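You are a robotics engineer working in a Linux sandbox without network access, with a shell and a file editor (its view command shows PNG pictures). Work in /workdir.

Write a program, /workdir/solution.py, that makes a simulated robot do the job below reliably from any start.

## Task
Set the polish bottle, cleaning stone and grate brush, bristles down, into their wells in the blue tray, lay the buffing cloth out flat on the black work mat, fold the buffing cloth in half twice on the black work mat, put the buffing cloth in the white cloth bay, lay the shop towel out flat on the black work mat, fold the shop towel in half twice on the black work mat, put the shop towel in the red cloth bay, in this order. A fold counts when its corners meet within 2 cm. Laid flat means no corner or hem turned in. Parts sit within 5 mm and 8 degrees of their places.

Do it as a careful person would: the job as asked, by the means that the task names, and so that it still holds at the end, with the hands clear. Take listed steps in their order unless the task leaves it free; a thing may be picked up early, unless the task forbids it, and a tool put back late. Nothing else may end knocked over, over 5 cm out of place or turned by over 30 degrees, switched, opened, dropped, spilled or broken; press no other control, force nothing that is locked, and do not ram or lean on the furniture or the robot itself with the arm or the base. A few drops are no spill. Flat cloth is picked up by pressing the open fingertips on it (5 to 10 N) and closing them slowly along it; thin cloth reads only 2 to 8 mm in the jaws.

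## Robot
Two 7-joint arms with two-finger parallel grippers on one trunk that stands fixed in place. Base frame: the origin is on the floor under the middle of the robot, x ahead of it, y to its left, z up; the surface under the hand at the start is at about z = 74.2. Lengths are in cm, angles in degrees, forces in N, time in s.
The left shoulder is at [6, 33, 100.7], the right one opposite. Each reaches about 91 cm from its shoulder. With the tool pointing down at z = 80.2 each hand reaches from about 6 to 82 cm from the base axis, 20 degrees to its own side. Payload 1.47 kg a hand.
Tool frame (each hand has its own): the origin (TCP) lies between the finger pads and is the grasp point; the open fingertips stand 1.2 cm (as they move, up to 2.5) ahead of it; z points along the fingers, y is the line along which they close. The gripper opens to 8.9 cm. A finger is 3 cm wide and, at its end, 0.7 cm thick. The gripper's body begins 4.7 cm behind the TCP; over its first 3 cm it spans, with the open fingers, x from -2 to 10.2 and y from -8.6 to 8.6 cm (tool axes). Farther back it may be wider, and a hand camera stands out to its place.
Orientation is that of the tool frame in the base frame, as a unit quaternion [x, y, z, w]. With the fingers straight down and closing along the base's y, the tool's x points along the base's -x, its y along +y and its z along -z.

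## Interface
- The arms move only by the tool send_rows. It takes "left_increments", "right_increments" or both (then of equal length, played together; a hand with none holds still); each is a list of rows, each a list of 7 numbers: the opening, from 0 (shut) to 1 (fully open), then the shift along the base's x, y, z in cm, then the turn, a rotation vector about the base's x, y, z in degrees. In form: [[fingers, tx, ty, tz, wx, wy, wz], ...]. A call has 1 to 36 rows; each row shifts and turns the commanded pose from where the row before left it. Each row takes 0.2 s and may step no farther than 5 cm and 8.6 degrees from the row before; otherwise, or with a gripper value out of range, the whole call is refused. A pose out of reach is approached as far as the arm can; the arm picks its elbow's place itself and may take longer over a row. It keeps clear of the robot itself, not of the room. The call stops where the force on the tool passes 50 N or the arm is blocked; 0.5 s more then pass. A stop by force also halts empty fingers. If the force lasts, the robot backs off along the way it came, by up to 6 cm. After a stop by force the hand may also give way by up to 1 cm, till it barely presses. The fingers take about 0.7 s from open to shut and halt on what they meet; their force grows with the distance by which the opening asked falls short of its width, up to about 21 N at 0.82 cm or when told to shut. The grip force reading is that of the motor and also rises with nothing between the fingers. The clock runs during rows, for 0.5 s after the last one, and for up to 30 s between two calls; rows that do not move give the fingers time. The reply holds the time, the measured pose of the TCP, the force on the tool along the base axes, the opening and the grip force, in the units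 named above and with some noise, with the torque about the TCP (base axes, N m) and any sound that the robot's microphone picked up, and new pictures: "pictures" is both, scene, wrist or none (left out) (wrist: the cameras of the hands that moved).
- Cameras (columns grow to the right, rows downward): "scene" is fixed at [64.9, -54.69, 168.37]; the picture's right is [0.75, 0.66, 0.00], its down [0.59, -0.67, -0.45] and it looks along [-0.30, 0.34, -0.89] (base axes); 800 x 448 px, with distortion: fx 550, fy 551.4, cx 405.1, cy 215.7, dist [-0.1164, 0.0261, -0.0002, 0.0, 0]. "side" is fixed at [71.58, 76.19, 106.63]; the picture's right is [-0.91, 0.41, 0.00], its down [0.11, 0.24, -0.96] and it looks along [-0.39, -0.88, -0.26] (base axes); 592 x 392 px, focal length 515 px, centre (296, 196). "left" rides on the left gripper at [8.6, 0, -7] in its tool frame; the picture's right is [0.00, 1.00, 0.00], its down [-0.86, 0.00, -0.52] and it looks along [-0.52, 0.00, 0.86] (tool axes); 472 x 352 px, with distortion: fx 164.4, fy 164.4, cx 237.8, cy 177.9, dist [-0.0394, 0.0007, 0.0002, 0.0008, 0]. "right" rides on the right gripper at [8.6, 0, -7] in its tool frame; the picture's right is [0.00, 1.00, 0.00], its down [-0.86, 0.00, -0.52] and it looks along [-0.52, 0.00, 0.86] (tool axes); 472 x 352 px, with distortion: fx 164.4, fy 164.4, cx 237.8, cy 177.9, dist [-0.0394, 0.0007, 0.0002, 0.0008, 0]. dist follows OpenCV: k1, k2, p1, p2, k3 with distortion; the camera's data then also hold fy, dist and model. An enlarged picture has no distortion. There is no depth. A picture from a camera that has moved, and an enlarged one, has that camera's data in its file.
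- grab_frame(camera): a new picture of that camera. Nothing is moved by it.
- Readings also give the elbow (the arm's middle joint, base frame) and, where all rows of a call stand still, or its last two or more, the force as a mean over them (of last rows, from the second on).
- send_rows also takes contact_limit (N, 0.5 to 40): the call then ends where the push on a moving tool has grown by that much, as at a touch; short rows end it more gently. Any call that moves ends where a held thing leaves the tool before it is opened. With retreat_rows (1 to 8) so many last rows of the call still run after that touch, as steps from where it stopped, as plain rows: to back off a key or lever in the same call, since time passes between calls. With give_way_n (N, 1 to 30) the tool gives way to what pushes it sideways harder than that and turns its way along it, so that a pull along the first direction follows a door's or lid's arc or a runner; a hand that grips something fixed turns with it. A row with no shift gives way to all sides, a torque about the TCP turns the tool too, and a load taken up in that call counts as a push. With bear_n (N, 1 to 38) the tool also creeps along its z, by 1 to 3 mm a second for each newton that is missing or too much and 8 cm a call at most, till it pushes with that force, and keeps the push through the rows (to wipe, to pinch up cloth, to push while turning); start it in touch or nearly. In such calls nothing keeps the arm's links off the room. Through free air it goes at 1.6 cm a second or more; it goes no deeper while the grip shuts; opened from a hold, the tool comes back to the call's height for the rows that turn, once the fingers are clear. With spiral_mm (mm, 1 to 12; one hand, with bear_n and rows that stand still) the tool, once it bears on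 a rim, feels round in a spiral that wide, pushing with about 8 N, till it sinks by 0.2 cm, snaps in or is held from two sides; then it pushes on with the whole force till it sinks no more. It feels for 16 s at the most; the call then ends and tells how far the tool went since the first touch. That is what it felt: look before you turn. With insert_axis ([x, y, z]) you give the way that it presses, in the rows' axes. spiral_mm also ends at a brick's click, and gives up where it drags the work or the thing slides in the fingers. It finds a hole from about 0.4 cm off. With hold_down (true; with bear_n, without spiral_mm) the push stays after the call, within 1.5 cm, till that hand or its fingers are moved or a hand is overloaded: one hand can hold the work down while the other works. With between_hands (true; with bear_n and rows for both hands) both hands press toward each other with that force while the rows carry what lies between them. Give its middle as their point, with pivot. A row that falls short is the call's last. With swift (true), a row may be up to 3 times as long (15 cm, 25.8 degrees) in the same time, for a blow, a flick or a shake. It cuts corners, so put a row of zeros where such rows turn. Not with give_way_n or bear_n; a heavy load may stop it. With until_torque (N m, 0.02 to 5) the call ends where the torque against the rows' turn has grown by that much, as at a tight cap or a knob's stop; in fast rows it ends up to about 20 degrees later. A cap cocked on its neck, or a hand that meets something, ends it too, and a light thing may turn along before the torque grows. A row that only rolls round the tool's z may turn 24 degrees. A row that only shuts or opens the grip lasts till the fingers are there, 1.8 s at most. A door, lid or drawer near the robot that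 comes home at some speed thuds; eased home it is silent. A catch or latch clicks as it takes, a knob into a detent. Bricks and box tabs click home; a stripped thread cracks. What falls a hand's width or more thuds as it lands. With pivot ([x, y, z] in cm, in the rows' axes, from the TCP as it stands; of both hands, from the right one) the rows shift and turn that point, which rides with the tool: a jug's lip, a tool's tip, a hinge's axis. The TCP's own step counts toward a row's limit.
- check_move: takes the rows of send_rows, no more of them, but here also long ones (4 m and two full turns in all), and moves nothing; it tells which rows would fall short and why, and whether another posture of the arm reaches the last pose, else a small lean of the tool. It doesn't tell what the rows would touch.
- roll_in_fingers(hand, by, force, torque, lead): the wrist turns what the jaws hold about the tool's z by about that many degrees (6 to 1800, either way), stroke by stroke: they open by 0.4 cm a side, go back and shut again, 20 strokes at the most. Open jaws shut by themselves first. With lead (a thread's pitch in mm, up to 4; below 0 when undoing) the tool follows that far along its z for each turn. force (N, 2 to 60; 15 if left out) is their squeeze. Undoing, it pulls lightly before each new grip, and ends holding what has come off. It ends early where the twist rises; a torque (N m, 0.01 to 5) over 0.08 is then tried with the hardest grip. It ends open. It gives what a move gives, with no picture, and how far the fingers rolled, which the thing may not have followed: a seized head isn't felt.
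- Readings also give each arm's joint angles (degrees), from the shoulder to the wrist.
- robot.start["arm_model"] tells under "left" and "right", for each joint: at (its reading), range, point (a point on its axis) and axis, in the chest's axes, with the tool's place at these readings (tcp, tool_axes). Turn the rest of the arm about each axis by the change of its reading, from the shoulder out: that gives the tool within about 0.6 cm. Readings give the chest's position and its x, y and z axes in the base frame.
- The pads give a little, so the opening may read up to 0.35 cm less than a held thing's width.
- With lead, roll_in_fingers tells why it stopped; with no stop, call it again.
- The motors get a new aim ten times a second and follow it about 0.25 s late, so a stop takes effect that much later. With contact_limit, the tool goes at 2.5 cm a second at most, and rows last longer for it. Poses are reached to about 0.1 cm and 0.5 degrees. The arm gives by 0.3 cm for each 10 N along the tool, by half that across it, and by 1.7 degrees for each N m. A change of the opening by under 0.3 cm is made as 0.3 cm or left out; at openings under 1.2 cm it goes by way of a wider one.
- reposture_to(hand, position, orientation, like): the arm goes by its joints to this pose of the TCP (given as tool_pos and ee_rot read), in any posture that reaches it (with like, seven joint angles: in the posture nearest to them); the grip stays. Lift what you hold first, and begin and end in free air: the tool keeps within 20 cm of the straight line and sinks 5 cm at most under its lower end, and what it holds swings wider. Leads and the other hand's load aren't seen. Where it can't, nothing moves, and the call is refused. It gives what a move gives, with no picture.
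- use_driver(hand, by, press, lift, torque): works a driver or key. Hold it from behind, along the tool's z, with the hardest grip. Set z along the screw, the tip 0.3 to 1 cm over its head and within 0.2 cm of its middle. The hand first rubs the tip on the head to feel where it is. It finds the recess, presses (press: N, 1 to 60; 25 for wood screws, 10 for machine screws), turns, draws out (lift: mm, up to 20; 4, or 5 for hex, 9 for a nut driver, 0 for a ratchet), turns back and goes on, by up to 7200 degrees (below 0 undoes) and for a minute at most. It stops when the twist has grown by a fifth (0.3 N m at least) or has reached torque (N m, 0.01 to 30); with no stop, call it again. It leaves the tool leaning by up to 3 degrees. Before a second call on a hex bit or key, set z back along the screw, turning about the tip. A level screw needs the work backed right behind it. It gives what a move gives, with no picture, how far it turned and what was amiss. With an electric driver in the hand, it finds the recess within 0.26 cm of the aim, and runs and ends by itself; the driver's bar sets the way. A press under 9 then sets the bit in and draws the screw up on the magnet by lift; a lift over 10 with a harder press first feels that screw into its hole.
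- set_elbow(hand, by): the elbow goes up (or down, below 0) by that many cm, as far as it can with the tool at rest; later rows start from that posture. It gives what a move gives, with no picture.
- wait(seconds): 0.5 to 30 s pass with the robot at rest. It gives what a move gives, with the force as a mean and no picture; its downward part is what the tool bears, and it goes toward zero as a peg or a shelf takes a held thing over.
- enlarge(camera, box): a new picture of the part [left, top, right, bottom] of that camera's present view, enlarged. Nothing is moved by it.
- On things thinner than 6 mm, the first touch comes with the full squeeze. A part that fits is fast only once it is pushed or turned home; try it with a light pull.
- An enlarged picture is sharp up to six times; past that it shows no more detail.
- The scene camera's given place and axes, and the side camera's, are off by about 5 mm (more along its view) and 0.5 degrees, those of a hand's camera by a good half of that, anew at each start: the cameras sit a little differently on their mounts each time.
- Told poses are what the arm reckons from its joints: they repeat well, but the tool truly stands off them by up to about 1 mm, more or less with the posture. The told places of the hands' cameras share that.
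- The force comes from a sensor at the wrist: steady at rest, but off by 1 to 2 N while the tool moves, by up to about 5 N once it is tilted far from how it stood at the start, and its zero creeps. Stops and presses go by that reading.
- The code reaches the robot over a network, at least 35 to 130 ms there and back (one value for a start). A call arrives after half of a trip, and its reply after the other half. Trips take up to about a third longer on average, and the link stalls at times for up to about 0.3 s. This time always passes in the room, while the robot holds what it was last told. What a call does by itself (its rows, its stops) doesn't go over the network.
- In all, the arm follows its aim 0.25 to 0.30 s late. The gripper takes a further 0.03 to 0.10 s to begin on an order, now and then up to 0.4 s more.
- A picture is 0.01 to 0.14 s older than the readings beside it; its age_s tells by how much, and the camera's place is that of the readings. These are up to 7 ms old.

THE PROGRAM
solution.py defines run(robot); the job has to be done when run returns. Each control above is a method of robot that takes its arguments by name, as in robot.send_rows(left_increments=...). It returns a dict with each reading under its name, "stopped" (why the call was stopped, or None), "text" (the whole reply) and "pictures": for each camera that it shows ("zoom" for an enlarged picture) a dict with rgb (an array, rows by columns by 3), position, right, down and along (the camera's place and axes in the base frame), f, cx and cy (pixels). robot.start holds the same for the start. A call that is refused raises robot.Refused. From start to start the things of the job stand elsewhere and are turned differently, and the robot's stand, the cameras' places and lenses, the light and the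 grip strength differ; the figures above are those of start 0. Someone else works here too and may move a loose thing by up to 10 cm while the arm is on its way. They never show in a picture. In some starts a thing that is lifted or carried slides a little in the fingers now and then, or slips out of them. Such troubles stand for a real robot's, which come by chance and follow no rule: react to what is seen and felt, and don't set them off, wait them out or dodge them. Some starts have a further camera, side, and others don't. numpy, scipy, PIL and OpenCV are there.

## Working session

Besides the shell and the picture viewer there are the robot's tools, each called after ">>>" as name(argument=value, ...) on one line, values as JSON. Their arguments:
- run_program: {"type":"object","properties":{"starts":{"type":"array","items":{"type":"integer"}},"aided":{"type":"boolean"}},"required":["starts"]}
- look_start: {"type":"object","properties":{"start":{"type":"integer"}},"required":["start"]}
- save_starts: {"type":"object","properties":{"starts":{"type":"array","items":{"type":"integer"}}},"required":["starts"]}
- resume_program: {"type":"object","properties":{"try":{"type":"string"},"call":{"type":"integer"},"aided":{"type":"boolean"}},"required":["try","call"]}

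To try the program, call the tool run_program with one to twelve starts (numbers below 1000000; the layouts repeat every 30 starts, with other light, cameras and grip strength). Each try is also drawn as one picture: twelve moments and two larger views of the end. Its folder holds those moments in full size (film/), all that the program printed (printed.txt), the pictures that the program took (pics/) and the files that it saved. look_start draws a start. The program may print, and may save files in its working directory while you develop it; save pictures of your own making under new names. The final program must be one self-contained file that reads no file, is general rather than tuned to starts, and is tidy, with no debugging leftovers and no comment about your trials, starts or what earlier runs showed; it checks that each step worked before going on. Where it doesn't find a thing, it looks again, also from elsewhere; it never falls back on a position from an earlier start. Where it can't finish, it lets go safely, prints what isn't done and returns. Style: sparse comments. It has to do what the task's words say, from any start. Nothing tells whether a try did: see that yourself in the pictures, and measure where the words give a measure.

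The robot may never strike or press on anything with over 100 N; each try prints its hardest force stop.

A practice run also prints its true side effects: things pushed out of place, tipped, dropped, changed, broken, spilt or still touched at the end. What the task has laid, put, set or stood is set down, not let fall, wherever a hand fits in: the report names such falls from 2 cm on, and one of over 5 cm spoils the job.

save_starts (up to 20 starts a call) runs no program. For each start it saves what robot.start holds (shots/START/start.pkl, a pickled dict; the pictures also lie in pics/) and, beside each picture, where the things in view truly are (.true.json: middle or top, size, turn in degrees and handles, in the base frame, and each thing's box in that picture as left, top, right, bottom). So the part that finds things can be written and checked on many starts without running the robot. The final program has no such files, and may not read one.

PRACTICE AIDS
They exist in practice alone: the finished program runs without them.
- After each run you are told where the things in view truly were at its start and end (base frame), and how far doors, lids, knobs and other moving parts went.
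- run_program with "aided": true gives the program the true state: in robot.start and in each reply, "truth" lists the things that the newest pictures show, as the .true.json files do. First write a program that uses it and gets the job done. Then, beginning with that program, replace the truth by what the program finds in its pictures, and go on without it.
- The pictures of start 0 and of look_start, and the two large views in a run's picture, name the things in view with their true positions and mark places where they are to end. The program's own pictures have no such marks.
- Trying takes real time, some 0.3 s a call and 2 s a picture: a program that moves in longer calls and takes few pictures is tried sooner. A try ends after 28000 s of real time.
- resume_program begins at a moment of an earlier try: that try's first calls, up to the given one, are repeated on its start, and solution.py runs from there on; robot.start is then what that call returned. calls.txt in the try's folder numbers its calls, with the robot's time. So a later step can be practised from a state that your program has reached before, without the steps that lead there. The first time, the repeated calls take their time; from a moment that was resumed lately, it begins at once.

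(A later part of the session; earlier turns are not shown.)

```bash
cd /workdir; cat src/p1_vision.py src/p2_things.py
```

```text
# ---------------------------------------------------------------- pictures

class Mount:
    """What is learnt about one camera: its offset from the told place, and its colour cast."""

    def __init__(self):
        self.offset = np.zeros(6)
        self.white = None


class View:
    def __init__(self, picture, mount, opening=None):
        self.mount, self.opening = mount, opening
        self.told_axes = np.array([picture[k] for k in ('right', 'down', 'along')], float)
        self.told_place = vec(picture['position'])
        self.focal = vec(picture['f'], picture.get('fy') or picture['f'])
        self.centre = vec(picture['cx'], picture['cy']) - .5
        self.dist = picture.get('dist')
        self.rgb = cv2.GaussianBlur(np.asarray(picture['rgb'], np.float32)[..., :3], (0, 0), .6) + 4
        if mount.white is None:
            mount.white = self.neutral()
        self.rgb /= mount.white

    @property
    def place(self):
        return self.told_place + self.mount.offset[:3] @ self.told_axes

    @property
    def axes(self):
        return turn(self.mount.offset[3:]) @ self.told_axes

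    def neutral(self):
        """The cast of the grey table and the black mat, which fill most of the work area."""
        rgb, seen = self.plan(Grid((25, -45), (70, 45), 1), TABLE)
        tint = np.log(rgb[seen] / rgb[seen][:, 1:2])
        mode = vec(.1, 0, -.1)
        for radius in (.4, .25, .15, .1, .1):
            near = np.linalg.norm(tint - mode, axis=1) < radius
            mode = np.median(tint[near], axis=0) if near.any() else mode
        return np.exp(mode).astype(np.float32)

    def project(self, points):
        """Pixels of these points, and whether they are in view and clear of the own hand."""
        q = (np.asarray(points, float) - self.place) @ self.axes.T
        depth = np.maximum(q[..., 2], 1e-3)
        x, y = np.clip(q[..., 0] / depth, -2, 2), np.clip(q[..., 1] / depth, -2, 2)
        seen = q[..., 2] > 1
        if self.opening is not None:
            gap = (self.opening / 2 - .2) / 13
            seen &= (y < .08 + .08 * (self.opening / 8.9) ** 3) | ((np.abs(x) < gap) & (y < .6))
        if self.dist is not None:
            k1, k2, p1, p2, k3 = self.dist
            r2 = x * x + y * y
            k = 1 + r2 * (k1 + r2 * (k2 + r2 * k3))
            x, y = x * k + 2 * p1 * x * y + p2 * (r2 + 2 * x * x), y * k + p1 * (r2 + 2 * y * y) + 2 * p2 * x * y
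        uv = np.stack([x, y], -1) * self.focal + self.centre
        seen &= ((uv > 1) & (uv < vec(self.rgb.shape[1::-1]) - 2)).all(-1)
        return uv, seen

    def sample(self, uv):
        return cv2.remap(self.rgb, uv.astype(np.float32), None, cv2.INTER_LINEAR, borderMode=cv2.BORDER_REPLICATE)

    def plan(self, grid, z):
        """The picture as seen from straight above, true for things at height z."""
        uv, seen = self.project(np.dstack([grid.xy, np.full(grid.shape, z)]))
        return self.sample(uv), seen


class Grid:
    """Cells over the table; rows run along x, columns along y."""

    def __init__(self, low, high, cell):
        self.low, self.cell = vec(low), cell
        self.xy = np.dstack(np.meshgrid(*(np.arange(a, b, cell) for a, b in zip(low, high)), indexing='ij'))
        self.shape = self.xy.shape[:2]


def ramp(v, a, b):
    return np.clip((v - a) / (b - a), 0, 1)


def colour(name, rgb):
    """How surely each pixel has that colour, from 0 to 1, whatever its brightness."""
    red, blue = np.log(rgb[..., 0] / rgb[..., 1]), np.log(rgb[..., 2] / rgb[..., 1])
    if name == 'red':
        return ramp(red, .5, .7)
    if name == 'blue':
        return ramp(blue - red, .3, .5)
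    if name == 'tan':
        return ramp(red, .06, .12) * ramp(red, .5, .4) * ramp(blue, -.15, -.25) * ramp(blue, -.85, -.7)
    if name == 'yellow':
        return ramp(blue, -.45, -.68) * ramp(red, -.1, 0)
    if name == 'green':
        return ramp(red + blue, -.18, -.38) * ramp(red, -.02, -.12) * ramp(blue, .05, -.05)
    return ramp(np.hypot(red, blue), .25, .12)


# ---------------------------------------------------------------- rigid things

def rectangle(length, width, centre=(0, 0)):
    return np.array([[1, 1], [-1, 1], [-1, -1], [1, -1]]) * vec(length, width) / 2 + centre


def circle(radius, centre=(0, 0), sides=16):
    return np.array([toward(a) for a in np.arange(sides) * 360 / sides]) * radius + centre


def layers(*rings):
    return np.vstack([np.c_[ring, np.full(len(ring), z)] for ring, z in rings])


def box_faces(*size):
    square = layers((rectangle(1, 1), .5))
    return [np.roll(square * (1, 1, side), k, 1) * size for k in range(3) for side in (1, -1)]


class Pose:
    def __init__(self, place, axes):
        self.place, self.axes = vec(place), np.asarray(axes, float)

    def apply(self, points):
        return points @ self.axes.T + self.place

    def moved(self, step):
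        return Pose(self.place + step[:3], turn(step[3:]) @ self.axes)


class Model:
    """A thing as convex solids, seen by their silhouettes, as faces of a box, and as flat rings that are dark inside."""

    def __init__(self, solids=(), rings=(), faces=(), spacing=.35):
        self.solids, self.rings, self.faces, self.spacing = solids, rings, faces, spacing

    def outline(self, view, pose, floor=0):
        """Points on the visible edges, their outward directions in the picture, and whether the outside is brighter."""
        eye = (view.place - pose.place) @ pose.axes
        loops = [(ring, 1, None) for ring in self.rings]
        loops += [(face, 0, None) for face in self.faces if unit(eye - face.mean(0)) @ unit(face.mean(0)) > .15]
        hulls = []
        for solid in self.solids:
            uv = view.project(pose.apply(solid))[0].astype(np.float32)
            order = cv2.convexHull(uv, returnPoints=False)[:, 0]
            loops.append((solid[order], 0, list(hulls)))
            hulls.append(uv[order])
        out = []
        for loop, sign, covers in loops:
            loop = np.vstack([loop, loop[:1]])
            along = np.r_[0, np.cumsum(np.linalg.norm(np.diff(loop, axis=0), axis=1))]
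            marks = np.arange(self.spacing / 2, along[-1], self.spacing)
            points, ahead = (np.stack([np.interp(marks + d, along, c) for c in loop.T], 1) for d in (0, .02))
            uv, seen = view.project(pose.apply(points))
            normal = (view.project(pose.apply(ahead))[0] - uv)[:, ::-1] * (1, -1)
            normal /= np.maximum(np.linalg.norm(normal, axis=1, keepdims=True), 1e-9)
            normal *= np.sign(((uv - uv.mean(0)) * normal).sum())
            for cover in covers or ():
                seen &= np.array([cv2.pointPolygonTest(cover, tuple(p), True) < -1 for p in uv.tolist()])
            above = pose.apply(points)[:, 2] > floor
            seen &= above
            out.append((points[seen], normal[seen], np.full(seen.sum(), sign), above.sum()))
        points, normals, signs, counts = zip(*out)
        return np.vstack(points), np.vstack(normals), np.hstack(signs), sum(counts)


def find_edges(view, uv, normals, signs, reach):
    """Offsets, in pixels along the normals, to the nearest clear edges, and how clear they are."""
    steps = np.arange(-np.ceil(2 * reach) - 2, np.ceil(2 * reach) + 3) / 2
    lines = uv[:, None] + steps[None, :, None] * normals[:, None]
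    profile = sum(view.sample(lines + k * normals[:, None, ::-1] * (1, -1)) for k in (-1.5, 0, 1.5))
    level = cv2.blur(profile.mean(-1), (13, 1))[:, 1:-1]
    slope = (profile[:, 2:] - profile[:, :-2]) / level[..., None]
    steps = steps[1:-1]
    signs = signs[:, None]
    strength = np.where(signs == 0, np.sqrt((slope ** 2).mean(-1)), np.maximum(signs * slope.mean(-1), 0))
    before, here, after = strength[:, :-2], strength[:, 1:-1], strength[:, 2:]
    merit = np.tanh(here / .08) * np.exp(-.7 * (steps[1:-1] / reach) ** 2) * ((here >= before) & (here > after))
    rows, best = np.arange(len(uv)), merit.argmax(1)
    a, b, c = before[rows, best], here[rows, best], after[rows, best]
    offsets = steps[1:-1][best] + np.clip((a - c) / np.minimum(2 * (a - 2 * b + c), -1e-9), -.5, .5) / 2
    return offsets, np.tanh((b / .035) ** 2) * (merit[rows, best] > 0)


ON_TABLE = vec(3, 3, .001, .001, .001, 30)
HELD_STILL = np.full(6, .001)
MOUNT_PLAY = vec(.3, .3, .3, .3, .3, .3)


def fit(views, model, pose, freedom=ON_TABLE, reaches=(.7, .4, .25, .15), mount=None, floor=0):
    """Draws a pose, and a camera's offset if its mount is given, onto the edges; also tells the share of edges met."""
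    spread = vec(freedom, MOUNT_PLAY if mount else [])
    state = vec(np.zeros(6), mount.offset if mount else [])

    def pixels(view, points, state):
        if mount:
            mount.offset = state[6:]
        return view.project(pose.moved(state[:6]).apply(points))[0]

    met = 0
    for reach in reaches:
        slopes, gaps, weights, scales, wanted = [], [], [], [], 0
        for view in views:
            points, normals, signs, count = model.outline(view, pose.moved(state[:6]), floor)
            if len(points) <= .2 * count:
                continue
            wanted += max(len(points), .7 * count)
            scale = max(reach * view.focal[0] / norm(pose.place - view.place), 1.5)
            uv = pixels(view, points, state)
            gap, weight = find_edges(view, uv, normals, signs, scale)
            slopes.append(np.stack([((pixels(view, points, state + d) - uv) * normals).sum(1) / .01
                                    for d in np.eye(len(state)) * .01], 1))
            pixels(view, points, state)
            gaps.append(gap), weights.append(weight), scales.append(np.full(len(gap), scale / 2))
        if not wanted:
            return pose, 0
        slopes, gaps, weights, scales = np.vstack(slopes), np.hstack(gaps), np.hstack(weights), np.hstack(scales)
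        step = np.zeros(len(state))
        for _ in range(5):
            w = weights / (1 + ((gaps - slopes @ step) / scales) ** 2) ** 2
            step = np.linalg.solve(slopes.T * w @ slopes + np.diag(spread ** -2.), slopes.T @ (w * gaps) - state / spread ** 2)
        state = state + step
        hits = weights * np.exp(-((gaps - slopes @ step) / scales) ** 2 / 2)
        facing = np.stack([(slopes[:, :2] @ toward(a)) ** 2 for a in range(0, 180, 10)]) / ((slopes[:, :2] ** 2).sum(1) + 1e-9)
        met = (hits.sum() + (facing @ hits / (facing.sum(1) + 1e-9)).min() * len(hits)) / 2 / wanted
        if mount:
            mount.offset = state[6:]
    return pose.moved(state[:6]), float(met)


def search(views, grid, z, rings, patches, angles, count=3):
    """The likeliest places and turns of a flat figure at height z: rings show as edges, patches by their colour."""
    plans = [view.plan(grid, z) for view in views]
    share = np.array([seen for _, seen in plans], np.float32)
    share /= np.maximum(share.sum(0), 1)
    edges, tints = np.zeros((18,) + grid.shape, np.float32), {name: 0 for _, name in patches}
    for (rgb, _), weight in zip(plans, share):
        dx, dy = np.gradient(cv2.GaussianBlur(np.log(rgb), (0, 0), .8) / grid.cell, axis=(0, 1))
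        power = (dx ** 2 + dy ** 2).mean(-1) + 1e-6
        clear = np.tanh(power / .012)
        crest = clear * weight * power / cv2.dilate(power, np.ones((3, 3)))
        for k, (c, s) in enumerate(map(toward, np.arange(18) * 10.)):
            edges[k] += crest * (((dx * c + dy * s) ** 2).mean(-1) / power) ** 3
        for name in tints:
            tints[name] += weight * colour(name, rgb) * (1 - clear if name == 'grey' else 1)
    half = int(max(np.abs(shape).max() * 1.2 for shape in list(rings) + [p for p, _ in patches]) / grid.cell) + 3

    def mean_over(image, shape, filled):
        kernel = np.zeros((2 * half + 1,) * 2, np.uint8)
        corners = np.round((shape[:, ::-1] / grid.cell + half) * 16).astype(np.int32)
        if filled:
            cv2.fillPoly(kernel, [corners], 255, cv2.LINE_AA, 4)
        else:
            cv2.polylines(kernel, [corners], False, 255, 1, cv2.LINE_AA, 4)
        return cv2.filter2D(image, -1, kernel / np.float32(kernel.sum()), borderType=cv2.BORDER_CONSTANT)

    best, best_angle = np.full(grid.shape, -np.inf), np.zeros(grid.shape)
    for angle in angles:
        spin = turn(0, 0, angle)[:2, :2].T
        sides = [np.array([a, b]) for ring in rings for a, b in zip(ring @ spin, np.roll(ring @ spin, 1, 0))]
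        score = np.mean([np.log(mean_over(edges[round(bearing(s[1] - s[0]) / 10 + 9) % 18], s, False) + .05) for s in sides], 0)
        for shape, name in patches:
            score += np.log(mean_over(tints[name], shape @ spin, True) + .05)
        best_angle[score > best] = angle
        best = np.maximum(best, score)
    found = []
    for _ in range(count):
        at = np.unravel_index(best.argmax(), grid.shape)
        found.append((grid.xy[at], best_angle[at], float(np.exp(best[at]))))
        best[np.linalg.norm(grid.xy - grid.xy[at], axis=-1) < 2] = -np.inf
    return found


class Part:
    """A part's own frame lies in its middle, x along its length, z up when it stands as it should."""

    def __init__(self, name, size, well, model, tint, grip_height):
        self.name, self.size, self.well, self.model = name, vec(size), vec(well), model
        self.tint, self.grip_height = tint, grip_height

    def resting(self, xy, angle, lie, floor=MAT):
        axes = turn(0, 0, angle) @ turn(LIES[lie])
        return Pose(vec(xy, floor + np.abs(axes[2]) @ self.size / 2), axes)


LIES = {'upright': (0, 0, 0), 'side': (90, 0, 0), 'end': (0, 90, 0), 'back': (180, 0, 0)}
BOTTLE = Part('polish bottle', (3.8, 3.8, 11.9), (-12.78, 9.58), Model([
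    layers((circle(1.15), 4.25), (circle(1.15), 5.95)),
    layers((circle(1.75), -5.95), (circle(1.9), -5.7), (circle(1.9), 2.7), (circle(1.7), 3.5), (circle(1.1), 4.2))]), 'blue', 7.6)
STONE = Part('cleaning stone', (7.1, 3.1, 4.2), (-4.08, 9.58), Model(faces=box_faces(7.05, 3.05, 4.2)), 'grey', 4.2)
BRUSH = Part('grate brush', (14.1, 2.9, 3.8), (9.42, 9.58), Model([
    layers((rectangle(14.1, 2.2), -.3), (rectangle(14.1, 2.9), .1), (rectangle(14.1, 2.9), 1.5), (rectangle(14.1, 2.2), 1.9))]), 'tan', 4.2)
PARTS = (BOTTLE, STONE, BRUSH)
WELL_RIMS = [circle(1.97, BOTTLE.well, 24), rectangle(7.27, 3.3, STONE.well), rectangle(14.3, 3.1, BRUSH.well)]
WELLS = Model(rings=[layers((rim, 0)) for rim in WELL_RIMS])
TRAY_RIM = rectangle(36.4, 25.2)
TRAY_HULL = layers((TRAY_RIM, TABLE - STRIP), (TRAY_RIM, 0), (rectangle(36.4, 18.8, (0, -3.2)), TRAY_TOP - STRIP))
MAT_RIM = rectangle(36, 33.6)
WORK_MAT = Model(rings=[layers((MAT_RIM, 0))], spacing=1)
WHITE_BAY, RED_BAY, BAY_SIZE = vec(-9, -3.2), vec(9, -3.2), vec(17.6, 18)


def figures(part):
    """For each way a part can lie: its height above the floor, edges and colours as seen from above, and the turns to try."""
    half, whole = np.arange(0, 180, 7.5), np.arange(0, 360, 7.5)
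    if part is BOTTLE:
        cap = rectangle(1.3, 1.6, (5.1, 0))
        return {'upright': (11.9, [circle(1.15, sides=6)], [(circle(.8), 'blue')], [0]),
                'end': (2.2, [rectangle(9.6, 3.9, (-1.15, 0))], [(cap, 'blue'), (rectangle(1, 1.6, (3.1, 0)), 'white')], whole)}
    if part is STONE:
        return {lie: (z, [rectangle(a, b)], [(rectangle(a - 1.4, b - 1.4), 'grey')], half)
                for lie, (a, b, z) in {'upright': (7.1, 3.1, 4.2), 'side': (7.1, 4.2, 3.1), 'end': (4.2, 3.1, 7.1)}.items()}
    block = rectangle(14.1, 2.2, (0, -.8))
    return {'upright': (3.6, [rectangle(14.1, 2.9)], [(rectangle(13, 2), 'tan')], half),
            'side': (2.6, [block], [(rectangle(13, 1.4, (0, -.8)), 'tan')], whole),
            'back': (2, [rectangle(14.1, 2.9)], [(rectangle(13, 2.9), 'tan')], half),
            'end': (14.1, [rectangle(2.2, 2.9, (.8, 0))], [(rectangle(1.6, 2.2, (.8, 0)), 'tan')], whole)}
```

```bash
cd /workdir; cat src/p4_parts.py
```

```text
# ---------------------------------------------------------------- the tray and the parts

NUDGES = .15 * np.array([(0, 0), (1, 0), (-1, 0), (0, 1), (0, -1), (2, 0), (-2, 0), (1, 1), (-1, -1), (1, -1), (-1, 1), (0, 2), (0, -2)])


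class Bench(Body):
    def __init__(self, robot):
        super().__init__(robot)
        self.tray = self.mat = None
        self.seated, self.loose = [], {}

    def in_tray(self, xy, z=STRIP):
        return vec(self.tray.apply(vec(xy, 0))[:2], z)

    def park(self, hand):
        place = vec(42, 38, 98) if hand == 'left' else vec(58, self.tray.place[1] + 3, 94)
        self.fly({hand: (place, SIDE[hand] * 180)})

    def survey(self):
        """Finds the tray and the mat, and from the tray's wells the true place of the right hand's camera."""
        here = self.place('right')
        self.move({'left': [dict(to=vec(42, 38, 100), width=FULL_WIDTH)],
                   'right': [dict(to=vec(max(here[0], 46), max(here[1], -20), 102), width=FULL_WIDTH)]})
        for hand in HANDS:
            self.raise_elbow(hand)
        for spot in (None, (48, -16), (56, -12), (44, -22)):
            views = self.overview(spot, (-90,), 102) if spot else [self.look('right')]
            guesses = self.tray_guesses(views)
            if guesses and self.calibrate_right(guesses[0], views):
                break
        else:
            raise Trouble('the tray is not clearly seen')
        around = self.in_tray((0, 31))[:2]
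        for yaw in (-90, -230, -150):
            views = self.overview(around, (yaw,))
            xy, angle, _ = search(views, Grid(around - 36, around + 36, .4), MAT, [MAT_RIM], [], np.arange(-9, 10, 3), 1)[0]
            self.mat, met = fit(views, WORK_MAT, Pose(vec(xy, MAT), turn(0, 0, angle)), reaches=(1.5, .7, .3))
            if met > .35:
                self.loose = {part: self.candidates(part, views)[0][1] for part in PARTS}
                return views
        raise Trouble('the mat is not clearly seen')

    def calibrate_right(self, guess, views):
        self.tray, mount, fits = guess, self.mounts['right'], []
        for yaw in sorted((-255, -180, -90), key=lambda a: abs(a - self.yaw('right'))):
            self.fly({'right': (self.in_tray((3, 9.5), 96) if yaw == -180 else self.in_tray((2, 11), 92), yaw)})
            views = views + [self.look('right')]
        for guess in self.tray_guesses(views):
            for shift in (0, 1.2, -1.2):
                mount.offset = np.zeros(6)
                fits.append((*fit(views, WELLS, guess.moved(vec(shift, np.zeros(5))), reaches=(.9, .6, .4, .25, .15), mount=mount), mount.offset))
        self.tray, met, offset = max(fits, key=lambda f: f[1], default=(guess, 0, 0))
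        mount.offset = offset if met > .65 else np.zeros(6)
        return met > .65

    def tray_guesses(self, views):
        """Likely poses of the tray, sought round its red bay."""
        grid = Grid((10, -75), (95, 10), .25)
        red = np.any([seen & (colour('red', rgb) > .5) for rgb, seen in (view.plan(grid, MAT) for view in views)], axis=0)
        count, _, stats, centres = cv2.connectedComponentsWithStats(np.uint8(red))
        if count < 2 or stats[1:, 4].max() * grid.cell ** 2 < 50:
            return []
        around = grid.low + centres[1 + stats[1:, 4].argmax()][::-1] * grid.cell - RED_BAY
        patches = [(rectangle(34, 5.5, (0, 9.6)), 'blue'), (rectangle(15, 15, RED_BAY), 'red')]
        found = search(views, Grid(around - 30, around + 30, .25), STRIP + .2, [TRAY_RIM], patches, np.arange(-21, 22, 3))
        return [Pose(vec(xy, STRIP), turn(0, 0, angle)) for xy, angle, _ in found]

    def overview(self, centre, yaws, height=103):
        views = []
        for yaw in yaws:
            self.fly({'right': (vec(max(centre[0] + 4, 47), centre[1], height), yaw)})
            views.append(self.look('right'))
        return views

    def refit_tray(self, busy=None):
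        """Follows the tray, which may have been shifted, by its outline and by the wells that are surely empty."""
        model = Model([TRAY_HULL], [ring for ring, part in zip(WELLS.rings, PARTS) if part not in self.seated + [busy]], spacing=.5)
        self.make_way('right')
        for rise in (0, 5):
            views = []
            for xy, z, yaw in (((4, 6), 96, -90), ((4, 11), 94, -180)):
                self.fly({'right': (self.in_tray(vec(xy) + rise, z + rise), yaw)})
                views.append(self.look('right'))
            fits = [fit(views, model, pose, reaches=(1, .6, .4, .25, .15)) for pose in [self.tray] + self.tray_guesses(views)]
            tray, met = max(fits, key=lambda f: f[1])
            if met > .5:
                self.tray = tray if np.abs(tray.apply(TRAY_HULL) - self.tray.apply(TRAY_HULL)).max() > .2 else self.tray
                return views
        raise Trouble('the tray is not clearly seen')

    def candidates(self, part, views):
        """Ways the part may be lying, the likeliest first."""
        grid, found = Grid(self.mat.place[:2] - (26, 46), self.mat.place[:2] + (36, 34), .25), []
        for lie, (z, rings, patches, angles) in figures(part).items():
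            for xy, angle, score in search(views, grid, MAT + z, rings, patches, angles):
                pose, met = fit(views, part.model, part.resting(xy, angle, lie))
                found.append((met * score * (1 if lie == 'upright' else .9), pose, lie))
        return sorted(found, key=lambda f: -f[0])

    def grip_yaw(self, hand, part, pose, lie):
        """The yaw for a grip across the part from above that best clears the bottle in its well."""
        if part is BOTTLE and lie == 'upright':
            return wrist_yaw(hand, pose.place, 180)
        length = max(pose.axes.T * part.size[:, None], key=lambda a: norm(a[:2]))
        options = {wrist_yaw(hand, pose.place, bearing(length) + a) for a in (0, 180)}

        def cost(yaw):
            x, y, _ = (self.in_tray(BOTTLE.well) - pose.place) @ tool_axes(yaw)
            gap = max(-x - 4, x - 11.5, abs(y) - 7.5) if BOTTLE in self.seated else 9
            return abs(yaw - SIDE[hand] * 180) + 200 * max(4 - gap, 0)
        return min(options, key=cost)

    def hand_for(self, place):
        spare = {h: spare_reach(h, place) for h in HANDS}
        return 'left' if spare['right'] < min(.5, spare['left'] - 2) else 'right'

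    def approach(self, part, pose, lie):
        """Hovers over the supposed part, at last closely, and returns the hand and the pose seen from there, or None."""
        hand = self.hand_for(pose.place)
        self.make_way(hand)
        top, views = 2 * pose.place[2] - MAT, []
        for height in (max(top + 6, 91), top + 5):
            self.fly({hand: (vec(pose.place[:2], height), self.grip_yaw(hand, part, pose, lie))}, min(height, 91))
            views.append(self.look(hand))
            if self.tray_gap(pose.place) < 1:
                pose, met = fit(views, part.model, pose, vec(3, 3, 2, 8, 8, 30), (1.2, .7, .4, .25, .15), floor=STRIP + .3)
            else:
                pose, met = fit(views[-1:], part.model, pose)
            if met < .55:
                return None
            if top + 5 > 90:
                break
        return hand, pose

    def make_way(self, hand):
        other = HANDS[hand == 'left']
        if SIDE[other] * (self.place(other)[1] - (34 if other == 'left' else self.tray.place[1] + 6)) < 0:
            self.park(other)
        if hand == 'left':
            self.calibrate_left()

    def calibrate_left(self):
        mount, views = self.mounts['left'], []
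        if mount.offset.any():
            return
        for yaw, z in ((180, 103), (270, 98)):
            self.fly({'left': (vec(self.mat.place[:2] + (0, 8), z), yaw)})
            views.append(self.look('left'))
        fit(views, WORK_MAT, self.mat, HELD_STILL, (1.2, .8, .5, .3), mount)

    def locate(self, part, views):
        """Finds the part, starting from these views, and ends with a hand hovering over it."""
        mat = self.mat.place[:2]
        spots = [(mat, (-90, -230)), (mat + (12, 0), (-180,)), (mat + (0, -22), (-180, -90), 96), (mat + (0, 14), (-90,))]
        for spot in [None] + spots:
            if spot:
                self.make_way('right')
                views = self.overview(*spot)
            for _ in range(3):
                found = self.candidates(part, views) if views else []
                if not found or found[0][0] < .15:
                    break
                seen = self.approach(part, *found[0][1:])
                if seen:
                    return seen + found[0][2:]
                hand = self.hand_for(found[0][1].place)
                self.fly({hand: (vec(self.place(hand)[:2], 98), self.yaw(hand))})
                views = [self.look(hand)]
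        raise Trouble(f'the {part.name} is not to be found')

    def take(self, hand, place, yaw, width, lean=(0, 0)):
        back = -tool_axes(yaw, lean)[:, 2]
        clear = np.clip(self.place(hand)[2] - place[2] - .5, 3, 7)
        over = dict(to=place + back * clear, yaw=yaw, lean=lean, width=min(width + 2.2, FULL_WIDTH), rows=2)
        self.go(hand, *([dict(over, z=self.place(hand)[2])] if norm(lean) > 3 else []), over)
        if self.go(hand, dict(to=place), contact_limit=6):
            raise Trouble('the fingers met something on the way down')
        self.go(hand, dict(width=0, rows=4), dict(rows=2))
        self.check_hold(hand, width)

    def check_hold(self, hand, width):
        if abs(self.opening(hand) - width + .05) > .4:
            raise Trouble('the part is not in the fingers')

    def set_down(self, hand, height):
        """Lowers what the hand holds till it rests, as it should at this height of the TCP, and lets go."""
        for limit in (3, 4, 6):
            self.go(hand, dict(z=height - 1.2), contact_limit=limit, may_empty=True)
            if self.place(hand)[2] < height + 1 or self.opening(hand) < 1.5:
                break
        self.let_go(hand)

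    def let_go(self, hand):
        self.go(hand, dict(width=min(self.opening(hand) + 1.2, FULL_WIDTH), rows=2), dict(rows=2), may_empty=True)
        self.go(hand, dict(by=-5 * self.axes(hand)[:, 2]))

    def clearance(self, part, start, end):
        """How far the way from start to end keeps from the other loose parts."""
        gaps = [99]
        for other, pose in self.loose.items():
            if other is not part and other not in self.seated:
                length = max(pose.axes.T * other.size[:, None], key=lambda a: norm(a[:2]))[:2]
                spine = pose.place[:2] + np.linspace(-.4, .4, 5)[:, None] * length
                gaps.append(np.linalg.norm(np.linspace(start[:2], end[:2], 30)[:, None] - spine, axis=-1).min() - 1.9)
        return min(gaps)

    def free_spot(self, part):
        spots = [vec(x, self.mat.place[1] + y) for x in np.arange(44, min(self.mat.place[0] + 13, 59), 2) for y in range(-6, 11, 2)]
        return max(spots, key=lambda s: min(self.clearance(part, s - (12, 4), s + (7, 2)), 9) - abs(s[0] - 49) / 4 - abs(s[1] + 2) / 8)

    def insert(self, part, pose):
        hand, width = 'right', part.size[1]
        place = vec(pose.place[:2], pose.place[2] - part.size[2] / 2 + part.grip_height)
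        self.take(hand, place, self.grip_yaw(hand, part, pose, 'upright'), width)
        upright = dict(yaw=bearing(self.tray.axes[:, 0]) - 180, lean=(0, 0))
        off_centre = (place - self.place(hand)) @ self.axes(hand)[:, 0]
        well = self.in_tray(part.well - (off_centre, 0), part.grip_height + STRIP + 2.6)
        beside = self.in_tray(part.well + (0, 7 + part.size[0] / 5), well[2])
        is_clear = self.clearance(part, place, beside) > part.size[0] / 2 + 1.5 and self.tray_gap(place) > part.size[0] / 2
        high = part.grip_height + MAT + 4.9
        self.go(hand, dict(z=high - 2.4 * is_clear), step=2)
        self.check_hold(hand, width)
        self.go(hand, dict(upright, to=beside, z=high - 2.4 * is_clear), dict(to=beside, rows=2), dict(to=well), dict(rows=2), step=2.2)
        self.check_hold(hand, width)
        if not self.sink(hand, well, upright, part.grip_height):
            self.go(hand, dict(z=high + 2), dict(to=beside, z=high + 2), dict(to=vec(self.free_spot(part), high)), step=2.2)
            self.set_down(hand, part.grip_height + MAT)
            raise Trouble('the part did not sink into its well')
        self.let_go(hand)

    def sink(self, hand, well, upright, grip_height):
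        """Lowers the held part into its well, trying a little to each side where it meets the rim."""
        rim, home = grip_height + STRIP, grip_height + WELL_FLOOR
        if self.go(hand, dict(upright, to=well, z=rim + .5, rows=5), contact_limit=3):
            return False
        for nudge in NUDGES:
            spot = well + self.tray.axes @ vec(nudge, 0)
            self.go(hand, dict(z=rim + .4), dict(upright, to=spot, z=rim + .4, rows=2))
            self.go(hand, dict(upright, to=spot, z=home - .8, rows=12), contact_limit=3)
            if self.place(hand)[2] < rim - .6:
                if self.place(hand)[2] > home + .25:
                    self.go(hand, dict(rows=5), bear_n=6)
                return True
        return False

    def tray_gap(self, place):
        return (np.abs((place - self.tray.place) @ self.tray.axes)[:2] - TRAY_RIM[0]).max()

    def is_seated(self, part):
        views = self.refit_tray(part)
        home = part.resting(self.in_tray(part.well)[:2], bearing(self.tray.axes[:, 0]), 'upright', WELL_FLOOR)
        pose, met = fit(views, part.model, home, vec(1, 1, 1, 3, 3, 3), (.5, .3, .2, .15), floor=STRIP + .3)
        log('seat', pose.place - home.place, met, Rotation.from_matrix(pose.axes @ home.axes.T).as_rotvec(degrees=True))
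        top = views[0].sample(views[0].project(pose.apply(layers((circle(.6), part.size[2] / 2))))[0][None])
        is_home = norm(pose.place - home.place) < (.95 if part is BOTTLE else .42) and pose.axes[2, 2] > .99
        return met > .6 and is_home and colour(part.tint, top).mean() > .5

    def shift(self, hand, part, pose, lie, spin):
        """Carries the part, as it lies, to a free spot and turns it there."""
        yaw = self.grip_yaw(hand, part, pose, lie)
        spot = self.free_spot(part)
        yaw = min((yaw, wrist_yaw(hand, pose.place, yaw + 180)), key=lambda a: abs(a + spin - wrist_yaw(hand, spot, 180)))
        tall = np.abs(pose.axes[2]) @ part.size
        grip = max(min(tall * .62, tall - 2), tall - 4, 2.8)
        place = vec(pose.place[:2], pose.place[2] - tall / 2 + grip)
        lean = reaching_lean(hand, place)
        width = np.abs(tool_axes(yaw)[:, 1] @ pose.axes) @ part.size if part is not BOTTLE else part.size[1]
        self.fly({hand: (vec(place[:2], max(place[2] + 7, 88)), yaw)}, 88)
        self.take(hand, place, yaw, width, lean)
        along = toward(yaw + spin) * (lean @ toward(yaw))
        high = max(place[2] + 1, grip + MAT + 4.9)
        self.go(hand, dict(z=high, lean=reaching_lean(hand, vec(place[:2], high))), dict(to=vec(spot, high), yaw=wrist_yaw(hand, spot, yaw + spin), lean=along), step=2.2)
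        self.check_hold(hand, width)
        self.set_down(hand, grip + MAT)

    def rearrange(self, hand, part, pose, lie):
        """One step toward having the part upright within the right hand's reach: a shift, or a quarter tumble."""
        if lie == 'upright':
            return self.shift(hand, part, pose, lie, 0)
        rising = 2 if abs(pose.axes[2, 2]) < .5 and (part is not BRUSH or lie == 'end') else 0
        tall, wide = np.abs(pose.axes[2]) @ part.size, part.size[rising]
        leans = vec(62, -28) if tall < wide else vec(-28, 62)
        out = unit(pose.place[:2] - SHOULDER['right'])
        up = pose.axes[:, rising]
        if (part is STONE or rising == 0) and up[:2] @ out * leans[0] > 0:
            up = -up
        spin = wrap(bearing(-out * leans[0]) - bearing(up))
        if abs(spin) > 25 or norm(self.free_spot(part) - pose.place[:2]) > 5 or pose.place[2] - tall / 2 > MAT + .5:
            return self.shift(hand, part, pose, lie, spin)
        out = -unit(up[:2]) * np.sign(leans[0])
        first, last = max(tall / 2, 2.7), max(wide / 2, 2.7)
        place = pose.place + (first - tall / 2) * UP + (last - wide / 2) * up
        yaw = wrist_yaw('right', place, bearing(out) + 180)
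        width = np.abs(np.cross(up, UP) @ pose.axes) @ part.size if part is not BOTTLE else part.size[1]
        self.take('right', place, yaw, width, out * leans[0])
        self.go('right', dict(z=MAT + np.hypot(first, last) + 1.2), dict(lean=out * leans[1]), step=2, spin=6)
        self.check_hold('right', width)
        self.set_down('right', last + MAT)

    def back_off(self):
        """Sets down whatever a hand still holds and lifts both hands clear."""
        for hand in HANDS * 2:
            try:
                if self.width[hand] < .1 and self.opening(hand) > 1.5:
                    self.set_down(hand, MAT + 3)
                here = vec(self.place(hand)[:2], max(self.place(hand)[2], 96))
                if self.width[hand] < FULL_WIDTH or self.place(hand)[2] < 95:
                    self.go(hand, dict(z=max(self.place(hand)[2], 86), width=max(self.width[hand], 3)),
                            dict(to=here, lean=reaching_lean(hand, here)), dict(width=FULL_WIDTH))
            except Trouble as trouble:
                print(f'While backing off: {trouble}')

    def stow(self, part, views):
        for attempt in range(12):
            try:
                hand, pose, lie = self.locate(part, views)
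                self.loose[part] = pose
                if lie == 'upright' and norm((pose.place - self.in_tray(part.well))[:2]) < 1 and self.is_seated(part):
                    break
                if lie != 'upright' or hand != 'right' or spare_reach(hand, pose.place) < .5 or self.tray_gap(pose.place) < 1:
                    self.rearrange(hand, part, pose, lie)
                    self.back_off()
                else:
                    self.insert(part, pose)
                    if self.is_seated(part):
                        break
            except Trouble as trouble:
                print(f'{part.name}: {trouble}')
                self.back_off()
                self.refit_tray(part)
            views = [self.look('right')]
        else:
            raise Trouble(f'the {part.name} is not in its well')
        self.seated.append(part)
```

```bash
cd /workdir; for f in dev/mk.sh dev/rs.sh dev/q.sh dev/lg.sh dev/r3.py dev/x4.py; do echo "--- $f"; cat $f; done; ls dev; cat dev/dbg*.py 2>/dev/null
```

```text
--- dev/mk.sh
cd /workdir; cat src/p[0-8]*.py dev/dbg.py "$@" > solution.py; python3 -m py_compile solution.py; rm -rf __pycache__
--- dev/rs.sh
# usage: rs.sh run body.py -> solution.py that resumes with the state of that run
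cd /workdir; echo "S = $(grep -h '^STATE' runs/$1/log.txt | head -1 | sed -E 's/^STATE ([0-9]+ )?//')" > /tmp/S.py
cat >> /tmp/S.py <<'F'
def run(robot):
    b = restore(robot, S)
    try: body(b)
    except Exception: print(traceback.format_exc()[-100:]); log(traceback.format_exc())
F
sh dev/mk.sh /tmp/S.py $2
--- dev/q.sh
# usage: q.sh run [cols width] -> the gist of a cloth log and its zoom sheet
sh /workdir/dev/lg.sh $1 STATE 150 | grep "true\|TAG\|STATE\|-> insp\|PRINT\|Trouble\|Error\|op 0.[1-9].* gf [12][0-9]" | awk '/^ #/{if(p)next; p=1; $0=$0; gsub(/F\[[^]]*\]/,"")} !/^ #/{p=0} {print}'; [ -n "$2" ] && sh /workdir/dev/zs.sh $1 $2 $3; true
--- dev/lg.sh
# usage: lg.sh run [from-pattern] -> the cloth part of a log, shortened
awk -v p="${2:-STATE}" '$0 ~ p {f=1} f' /workdir/runs/$1/log.txt | grep -v "^  File\|^    [a-z~^]\|^Traceback" | sed -E 's/ ey [-0-9]+ j7 [-0-9]+ J\[[^]]*\]//g; s/^STATE ([0-9]+).*/STATE \1/; s/ send / /; s/ +/ /g; s/\[ /[/g; s/, /,/g' | cut -c1-${3:-210}
--- dev/r3.py
def run(robot):
    b = Folder(Spy(robot)); BENCH[0] = b
    try:
        views = b.survey()
        for part in PARTS: b.stow(part, views)
        b.park('right'); b.calibrate_left(); state(b)
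        for cloth in CLOTHS[:1]:
            b.last_seen = b.mat.place[:2] + (0, 34)
            sheet = b.inspect(cloth)
            if spare_reach('right', b.far_grips(sheet)['right'].station(4)['to']) < .7:
                b.fetch(cloth, sheet); sheet = b.inspect(cloth)
            b.spread(cloth, sheet); sheet = b.inspect(cloth); state(b)
            b.first_fold(cloth, sheet); sheet = b.inspect(cloth); state(b)
    except Exception: print(traceback.format_exc()[-100:]); log(traceback.format_exc())
--- dev/x4.py
def body(b):
    cloth = CLOTHS[0]; sheet = b.inspect(cloth); X = vec(42, -2, 75)
    b.first_fold(cloth, sheet); sheet = b.inspect(cloth); state(b); peek(b, X, 12)
    b.second_fold(cloth, sheet); sheet = b.inspect(cloth); state(b); peek(b, X, 12)
dbg.py
e1.py
e10.py
e11.py
e12.py
e13.py
e14.py
e15.py
e16.py
e17.py
e18.py
e19.py
e2.py
e20.py
e21.py
e22.py
e23.py
e24.py
e25.py
e26.py
e27.py
e28.py
e29.py
e3.py
e4.py
e5.py
e6.py
e7.py
e8.py
e9.py
ey.py
geo.py
last.sh
lg.sh
lib0.py
lib1.py
mk.sh
mont.py
mt.py
ov.py
p6_old.py
pk.py
pv.py
q.sh
r1.py
r2.py
r3.py
rs.sh
show.sh
summ.py
summ2.py
sv.py
t1.py
t2.py
t3.py
t4.py
t5.py
t6.py
t7.py
vt.py
x1.py
x2.py
x3.py
x4.py
x5.py
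x6.py
x7.py
x8.py
x9.py
zm.sh
zs.sh
import pickle, time, traceback
np.set_printoptions(precision=2, suppress=True, linewidth=200)
_print = print
LOG = open('log.txt', 'w', buffering=1)
TRUTH = {}
CALLS = [0]
def log(*a): _print(*a, file=LOG)
SAID = []
def print(*a):
    log('PRINT', *a); SAID.append(1)
    if len(SAID) < 4: _print(*[str(x)[:110] for x in a])
    if len(SAID) > MOST[0]: raise SystemExit
MOST = [6]
def short(x):
    if isinstance(x, Pose): return f'<{x.place} {bearing(x.axes[:, 0]):.0f}>'
    if isinstance(x, (list, tuple)): return '(' + ' '.join(short(v) for v in x[:5]) + ')'
    if isinstance(x, dict): return '{' + ' '.join(f'{k}:{short(v)}' for k, v in x.items()) + '}'
    if isinstance(x, float): return f'{x:.2f}'
    if isinstance(x, np.ndarray): return str(x).replace('\n', '') if x.size < 13 else f'arr{x.shape}'
    if isinstance(x, Sheet): return f'[area {x.area:.0f} corners {x.corners.round(1).tolist()} sides {x.sides} gaps {x.gaps}]'
    if isinstance(x, Grip): return f'[{x.edge} yaw {x.yaw:.0f}]'
    if callable(x): return ''
    if hasattr(x, 'name'): return x.name
    if isinstance(x, (View, Model, Grid, Mount)) or hasattr(x, 'robot'): return ''
    return str(x)
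class Spy:
    def __init__(s, robot): s._r = robot; s.start = robot.start; s.Refused = robot.Refused; s.last = robot.start; s.note(robot.start)
    def note(s, r):
        if 'left_tool_pos' in r: s.last = r
        for t in r.get('truth') or []: TRUTH[t['name']] = t
    def __getattr__(s, name):
        def f(**k):
            CALLS[0] += 1; r = getattr(s._r, name)(**k); s.note(r)
            if name in ('send_rows', 'set_elbow', 'reposture_to'):
                hs = [h for h in HANDS if h + '_increments' in k or k.get('hand') == h]
                odd = [l[:200] for l in r['text'].split('\n') if any(w in l for w in ('out of reach', 'leant', 'sound', 'heard', 'spiral', 'felt'))]
                log(f'   #{CALLS[0]} t{r["time_s"]}', name[:4], {a: b for a, b in k.items() if 'incr' not in a} or '', *[f'{h[0]} {vec(r[h + "_tool_pos"])} F{r[h + "_ft_force"]} op {r[h + "_opening"]} gf {r[h + "_gripper_force"]} ey {r[h + "_elbow"][1]:.0f} j7 {r[h + "_joint angles"][6]:.0f} J{np.round(r[h + "_joint angles"][:5]).astype(int).tolist()}' for h in hs], (r['stopped'] or '')[15:75], *odd)
            elif name == 'check_move': log(f'   #{CALLS[0]} check', r['text'][:200].replace('\n', ' '))
            elif name in ('grab_frame', 'enlarge'):
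                p = list(r['pictures'].values())[0]; cam = k['camera']
                pickle.dump(dict(p, truth=r.get('truth'), hand=cam, offset=BENCH[0].mounts[cam].offset if cam in HANDS else None, white=BENCH[0].mounts[cam].white if cam in HANDS else None, pose={a: b for a, b in s.last.items() if a not in ('pictures', 'truth', 'arm_model')}), open(f'v{CALLS[0]:03d}.pkl', 'wb'))
                log(f'   #{CALLS[0]} {"look" if name == "grab_frame" else "zoom"} {cam}')
                for t in r.get('truth') or []:
                    if 'own_corners' in t and t['name'] == WATCH[0]:
                        c = np.array(t['own_corners']); D = lambda *p: vec([np.linalg.norm(c[i] - c[j]) for i, j in p]).round(1)
                        line = f"      true {str(c.round(1).tolist()).replace(' ', '')} d {D((0, 1), (1, 2), (2, 3), (3, 0), (0, 2), (1, 3))} open {t['lies_open']} top {t['top_z']}"
                        if line != getattr(s, 'line', 0): log(line)
                        s.line = line
                    elif t['name'] == WATCH[0]: log('      true', t['centre'], 'yaw', t['yaw'], 'tilt', t['tilt'])
            return r
        return f
BENCH = [None]; WATCH = [None]
def traced(owner, name):
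    g = getattr(owner, name) if owner else globals()[name]
    def f(*a, **k):
        if owner:
            BENCH[0] = a[0]
            for x in a[1:2]:
                if hasattr(x, 'name'): WATCH[0] = x.name
            log(name, short(a[1:]))
        out = g(*a, **k)
        if out is not None: log(' ->', name, short(out))
        return out
    setattr(owner, name, f) if owner else globals().__setitem__(name, f)
def trace(owner, *names):
    for n in names:
        if owner is None or hasattr(owner, n): traced(owner, n)
trace(Bench, 'survey', 'calibrate_right', 'candidates', 'approach', 'locate', 'insert', 'is_seated', 'back_off', 'stow', 'rearrange', 'shift', 'refit_tray', 'free_spot', 'calibrate_left')
trace(None, 'fit')
trace(Folder, 'inspect', 'aim', 'pinch', 'tighten', 'fetch', 'spread', 'first_fold', 'second_fold', 'put_away', 'smooth', 'lay_out', 'pack', 'unfold', 'adjust', 'drop_cloth')
def state(b): log('STATE', CALLS[0], repr(dict(tray=(b.tray.place.tolist(), bearing(b.tray.axes[:, 0])), mat=(b.mat.place.tolist(), bearing(b.mat.axes[:, 0])), mounts={h: (m.offset.tolist(), m.white.tolist()) for h, m in b.mounts.items()})))
def restore(robot, S):
    b = Folder(Spy(robot)); BENCH[0] = b; b.seated = list(PARTS)
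    b.tray, b.mat = (Pose(S[k][0], turn(0, 0, S[k][1])) for k in ('tray', 'mat'))
    for h, (o, w) in S['mounts'].items(): b.mounts[h].offset, b.mounts[h].white = vec(o), np.float32(w)
    b.last_seen = b.work_spot(); state(b); return b
def zoom(b, h, box=(100, 60, 372, 260)): b.robot.enlarge(camera=h, box=list(box))
CAMS = {}
def peek(b, X, rad=9, cam='side'):
    if cam not in CAMS: CAMS[cam] = b.robot.grab_frame(camera=cam)['pictures'][cam]
    p = CAMS[cam]; H, W = p['rgb'].shape[:2]
    d = vec(X) - p['position']; z = d @ p['along']; u = p['cx'] + p['f'] * (d @ p['right']) / z; v = p['cy'] + p['f'] * (d @ p['down']) / z; w = p['f'] * rad / z
    b.robot.enlarge(camera=cam, box=[int(max(0, u - w)), int(max(0, v - w * .6)), int(min(W, u + w)), int(min(H, v + w * .6))])
def true(cloth): return np.array(TRUTH[cloth.name]['own_corners'])
def tr(b, tag='', h='right'): log('TAG', tag); b.robot.grab_frame(camera=h)
def pats(b, ways, layers, hover=2.5):
    touch = MAT + finger_reach(0) + .1 * layers - .05
    b.move({h: [dict(z=max(b.place(h)[2], 82), width=0), dict(to=vec(w[0][0][0], 82), yaw=w[0][1], lean=(0, 0))] for h, w in ways.items()})
    b.move({h: [s for pts, yaw in w for s in [dict(to=vec(pts[0], touch + hover), yaw=yaw, rows=2)] + [dict(to=vec(p, touch + (.35 if k < len(pts) - 1 else 0)), rows=4) for k, p in enumerate(pts)] + [dict(rows=2), dict(z=touch + hover, rows=2)]] + [dict(z=84)] for h, w in ways.items()}, may_empty=True)
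```

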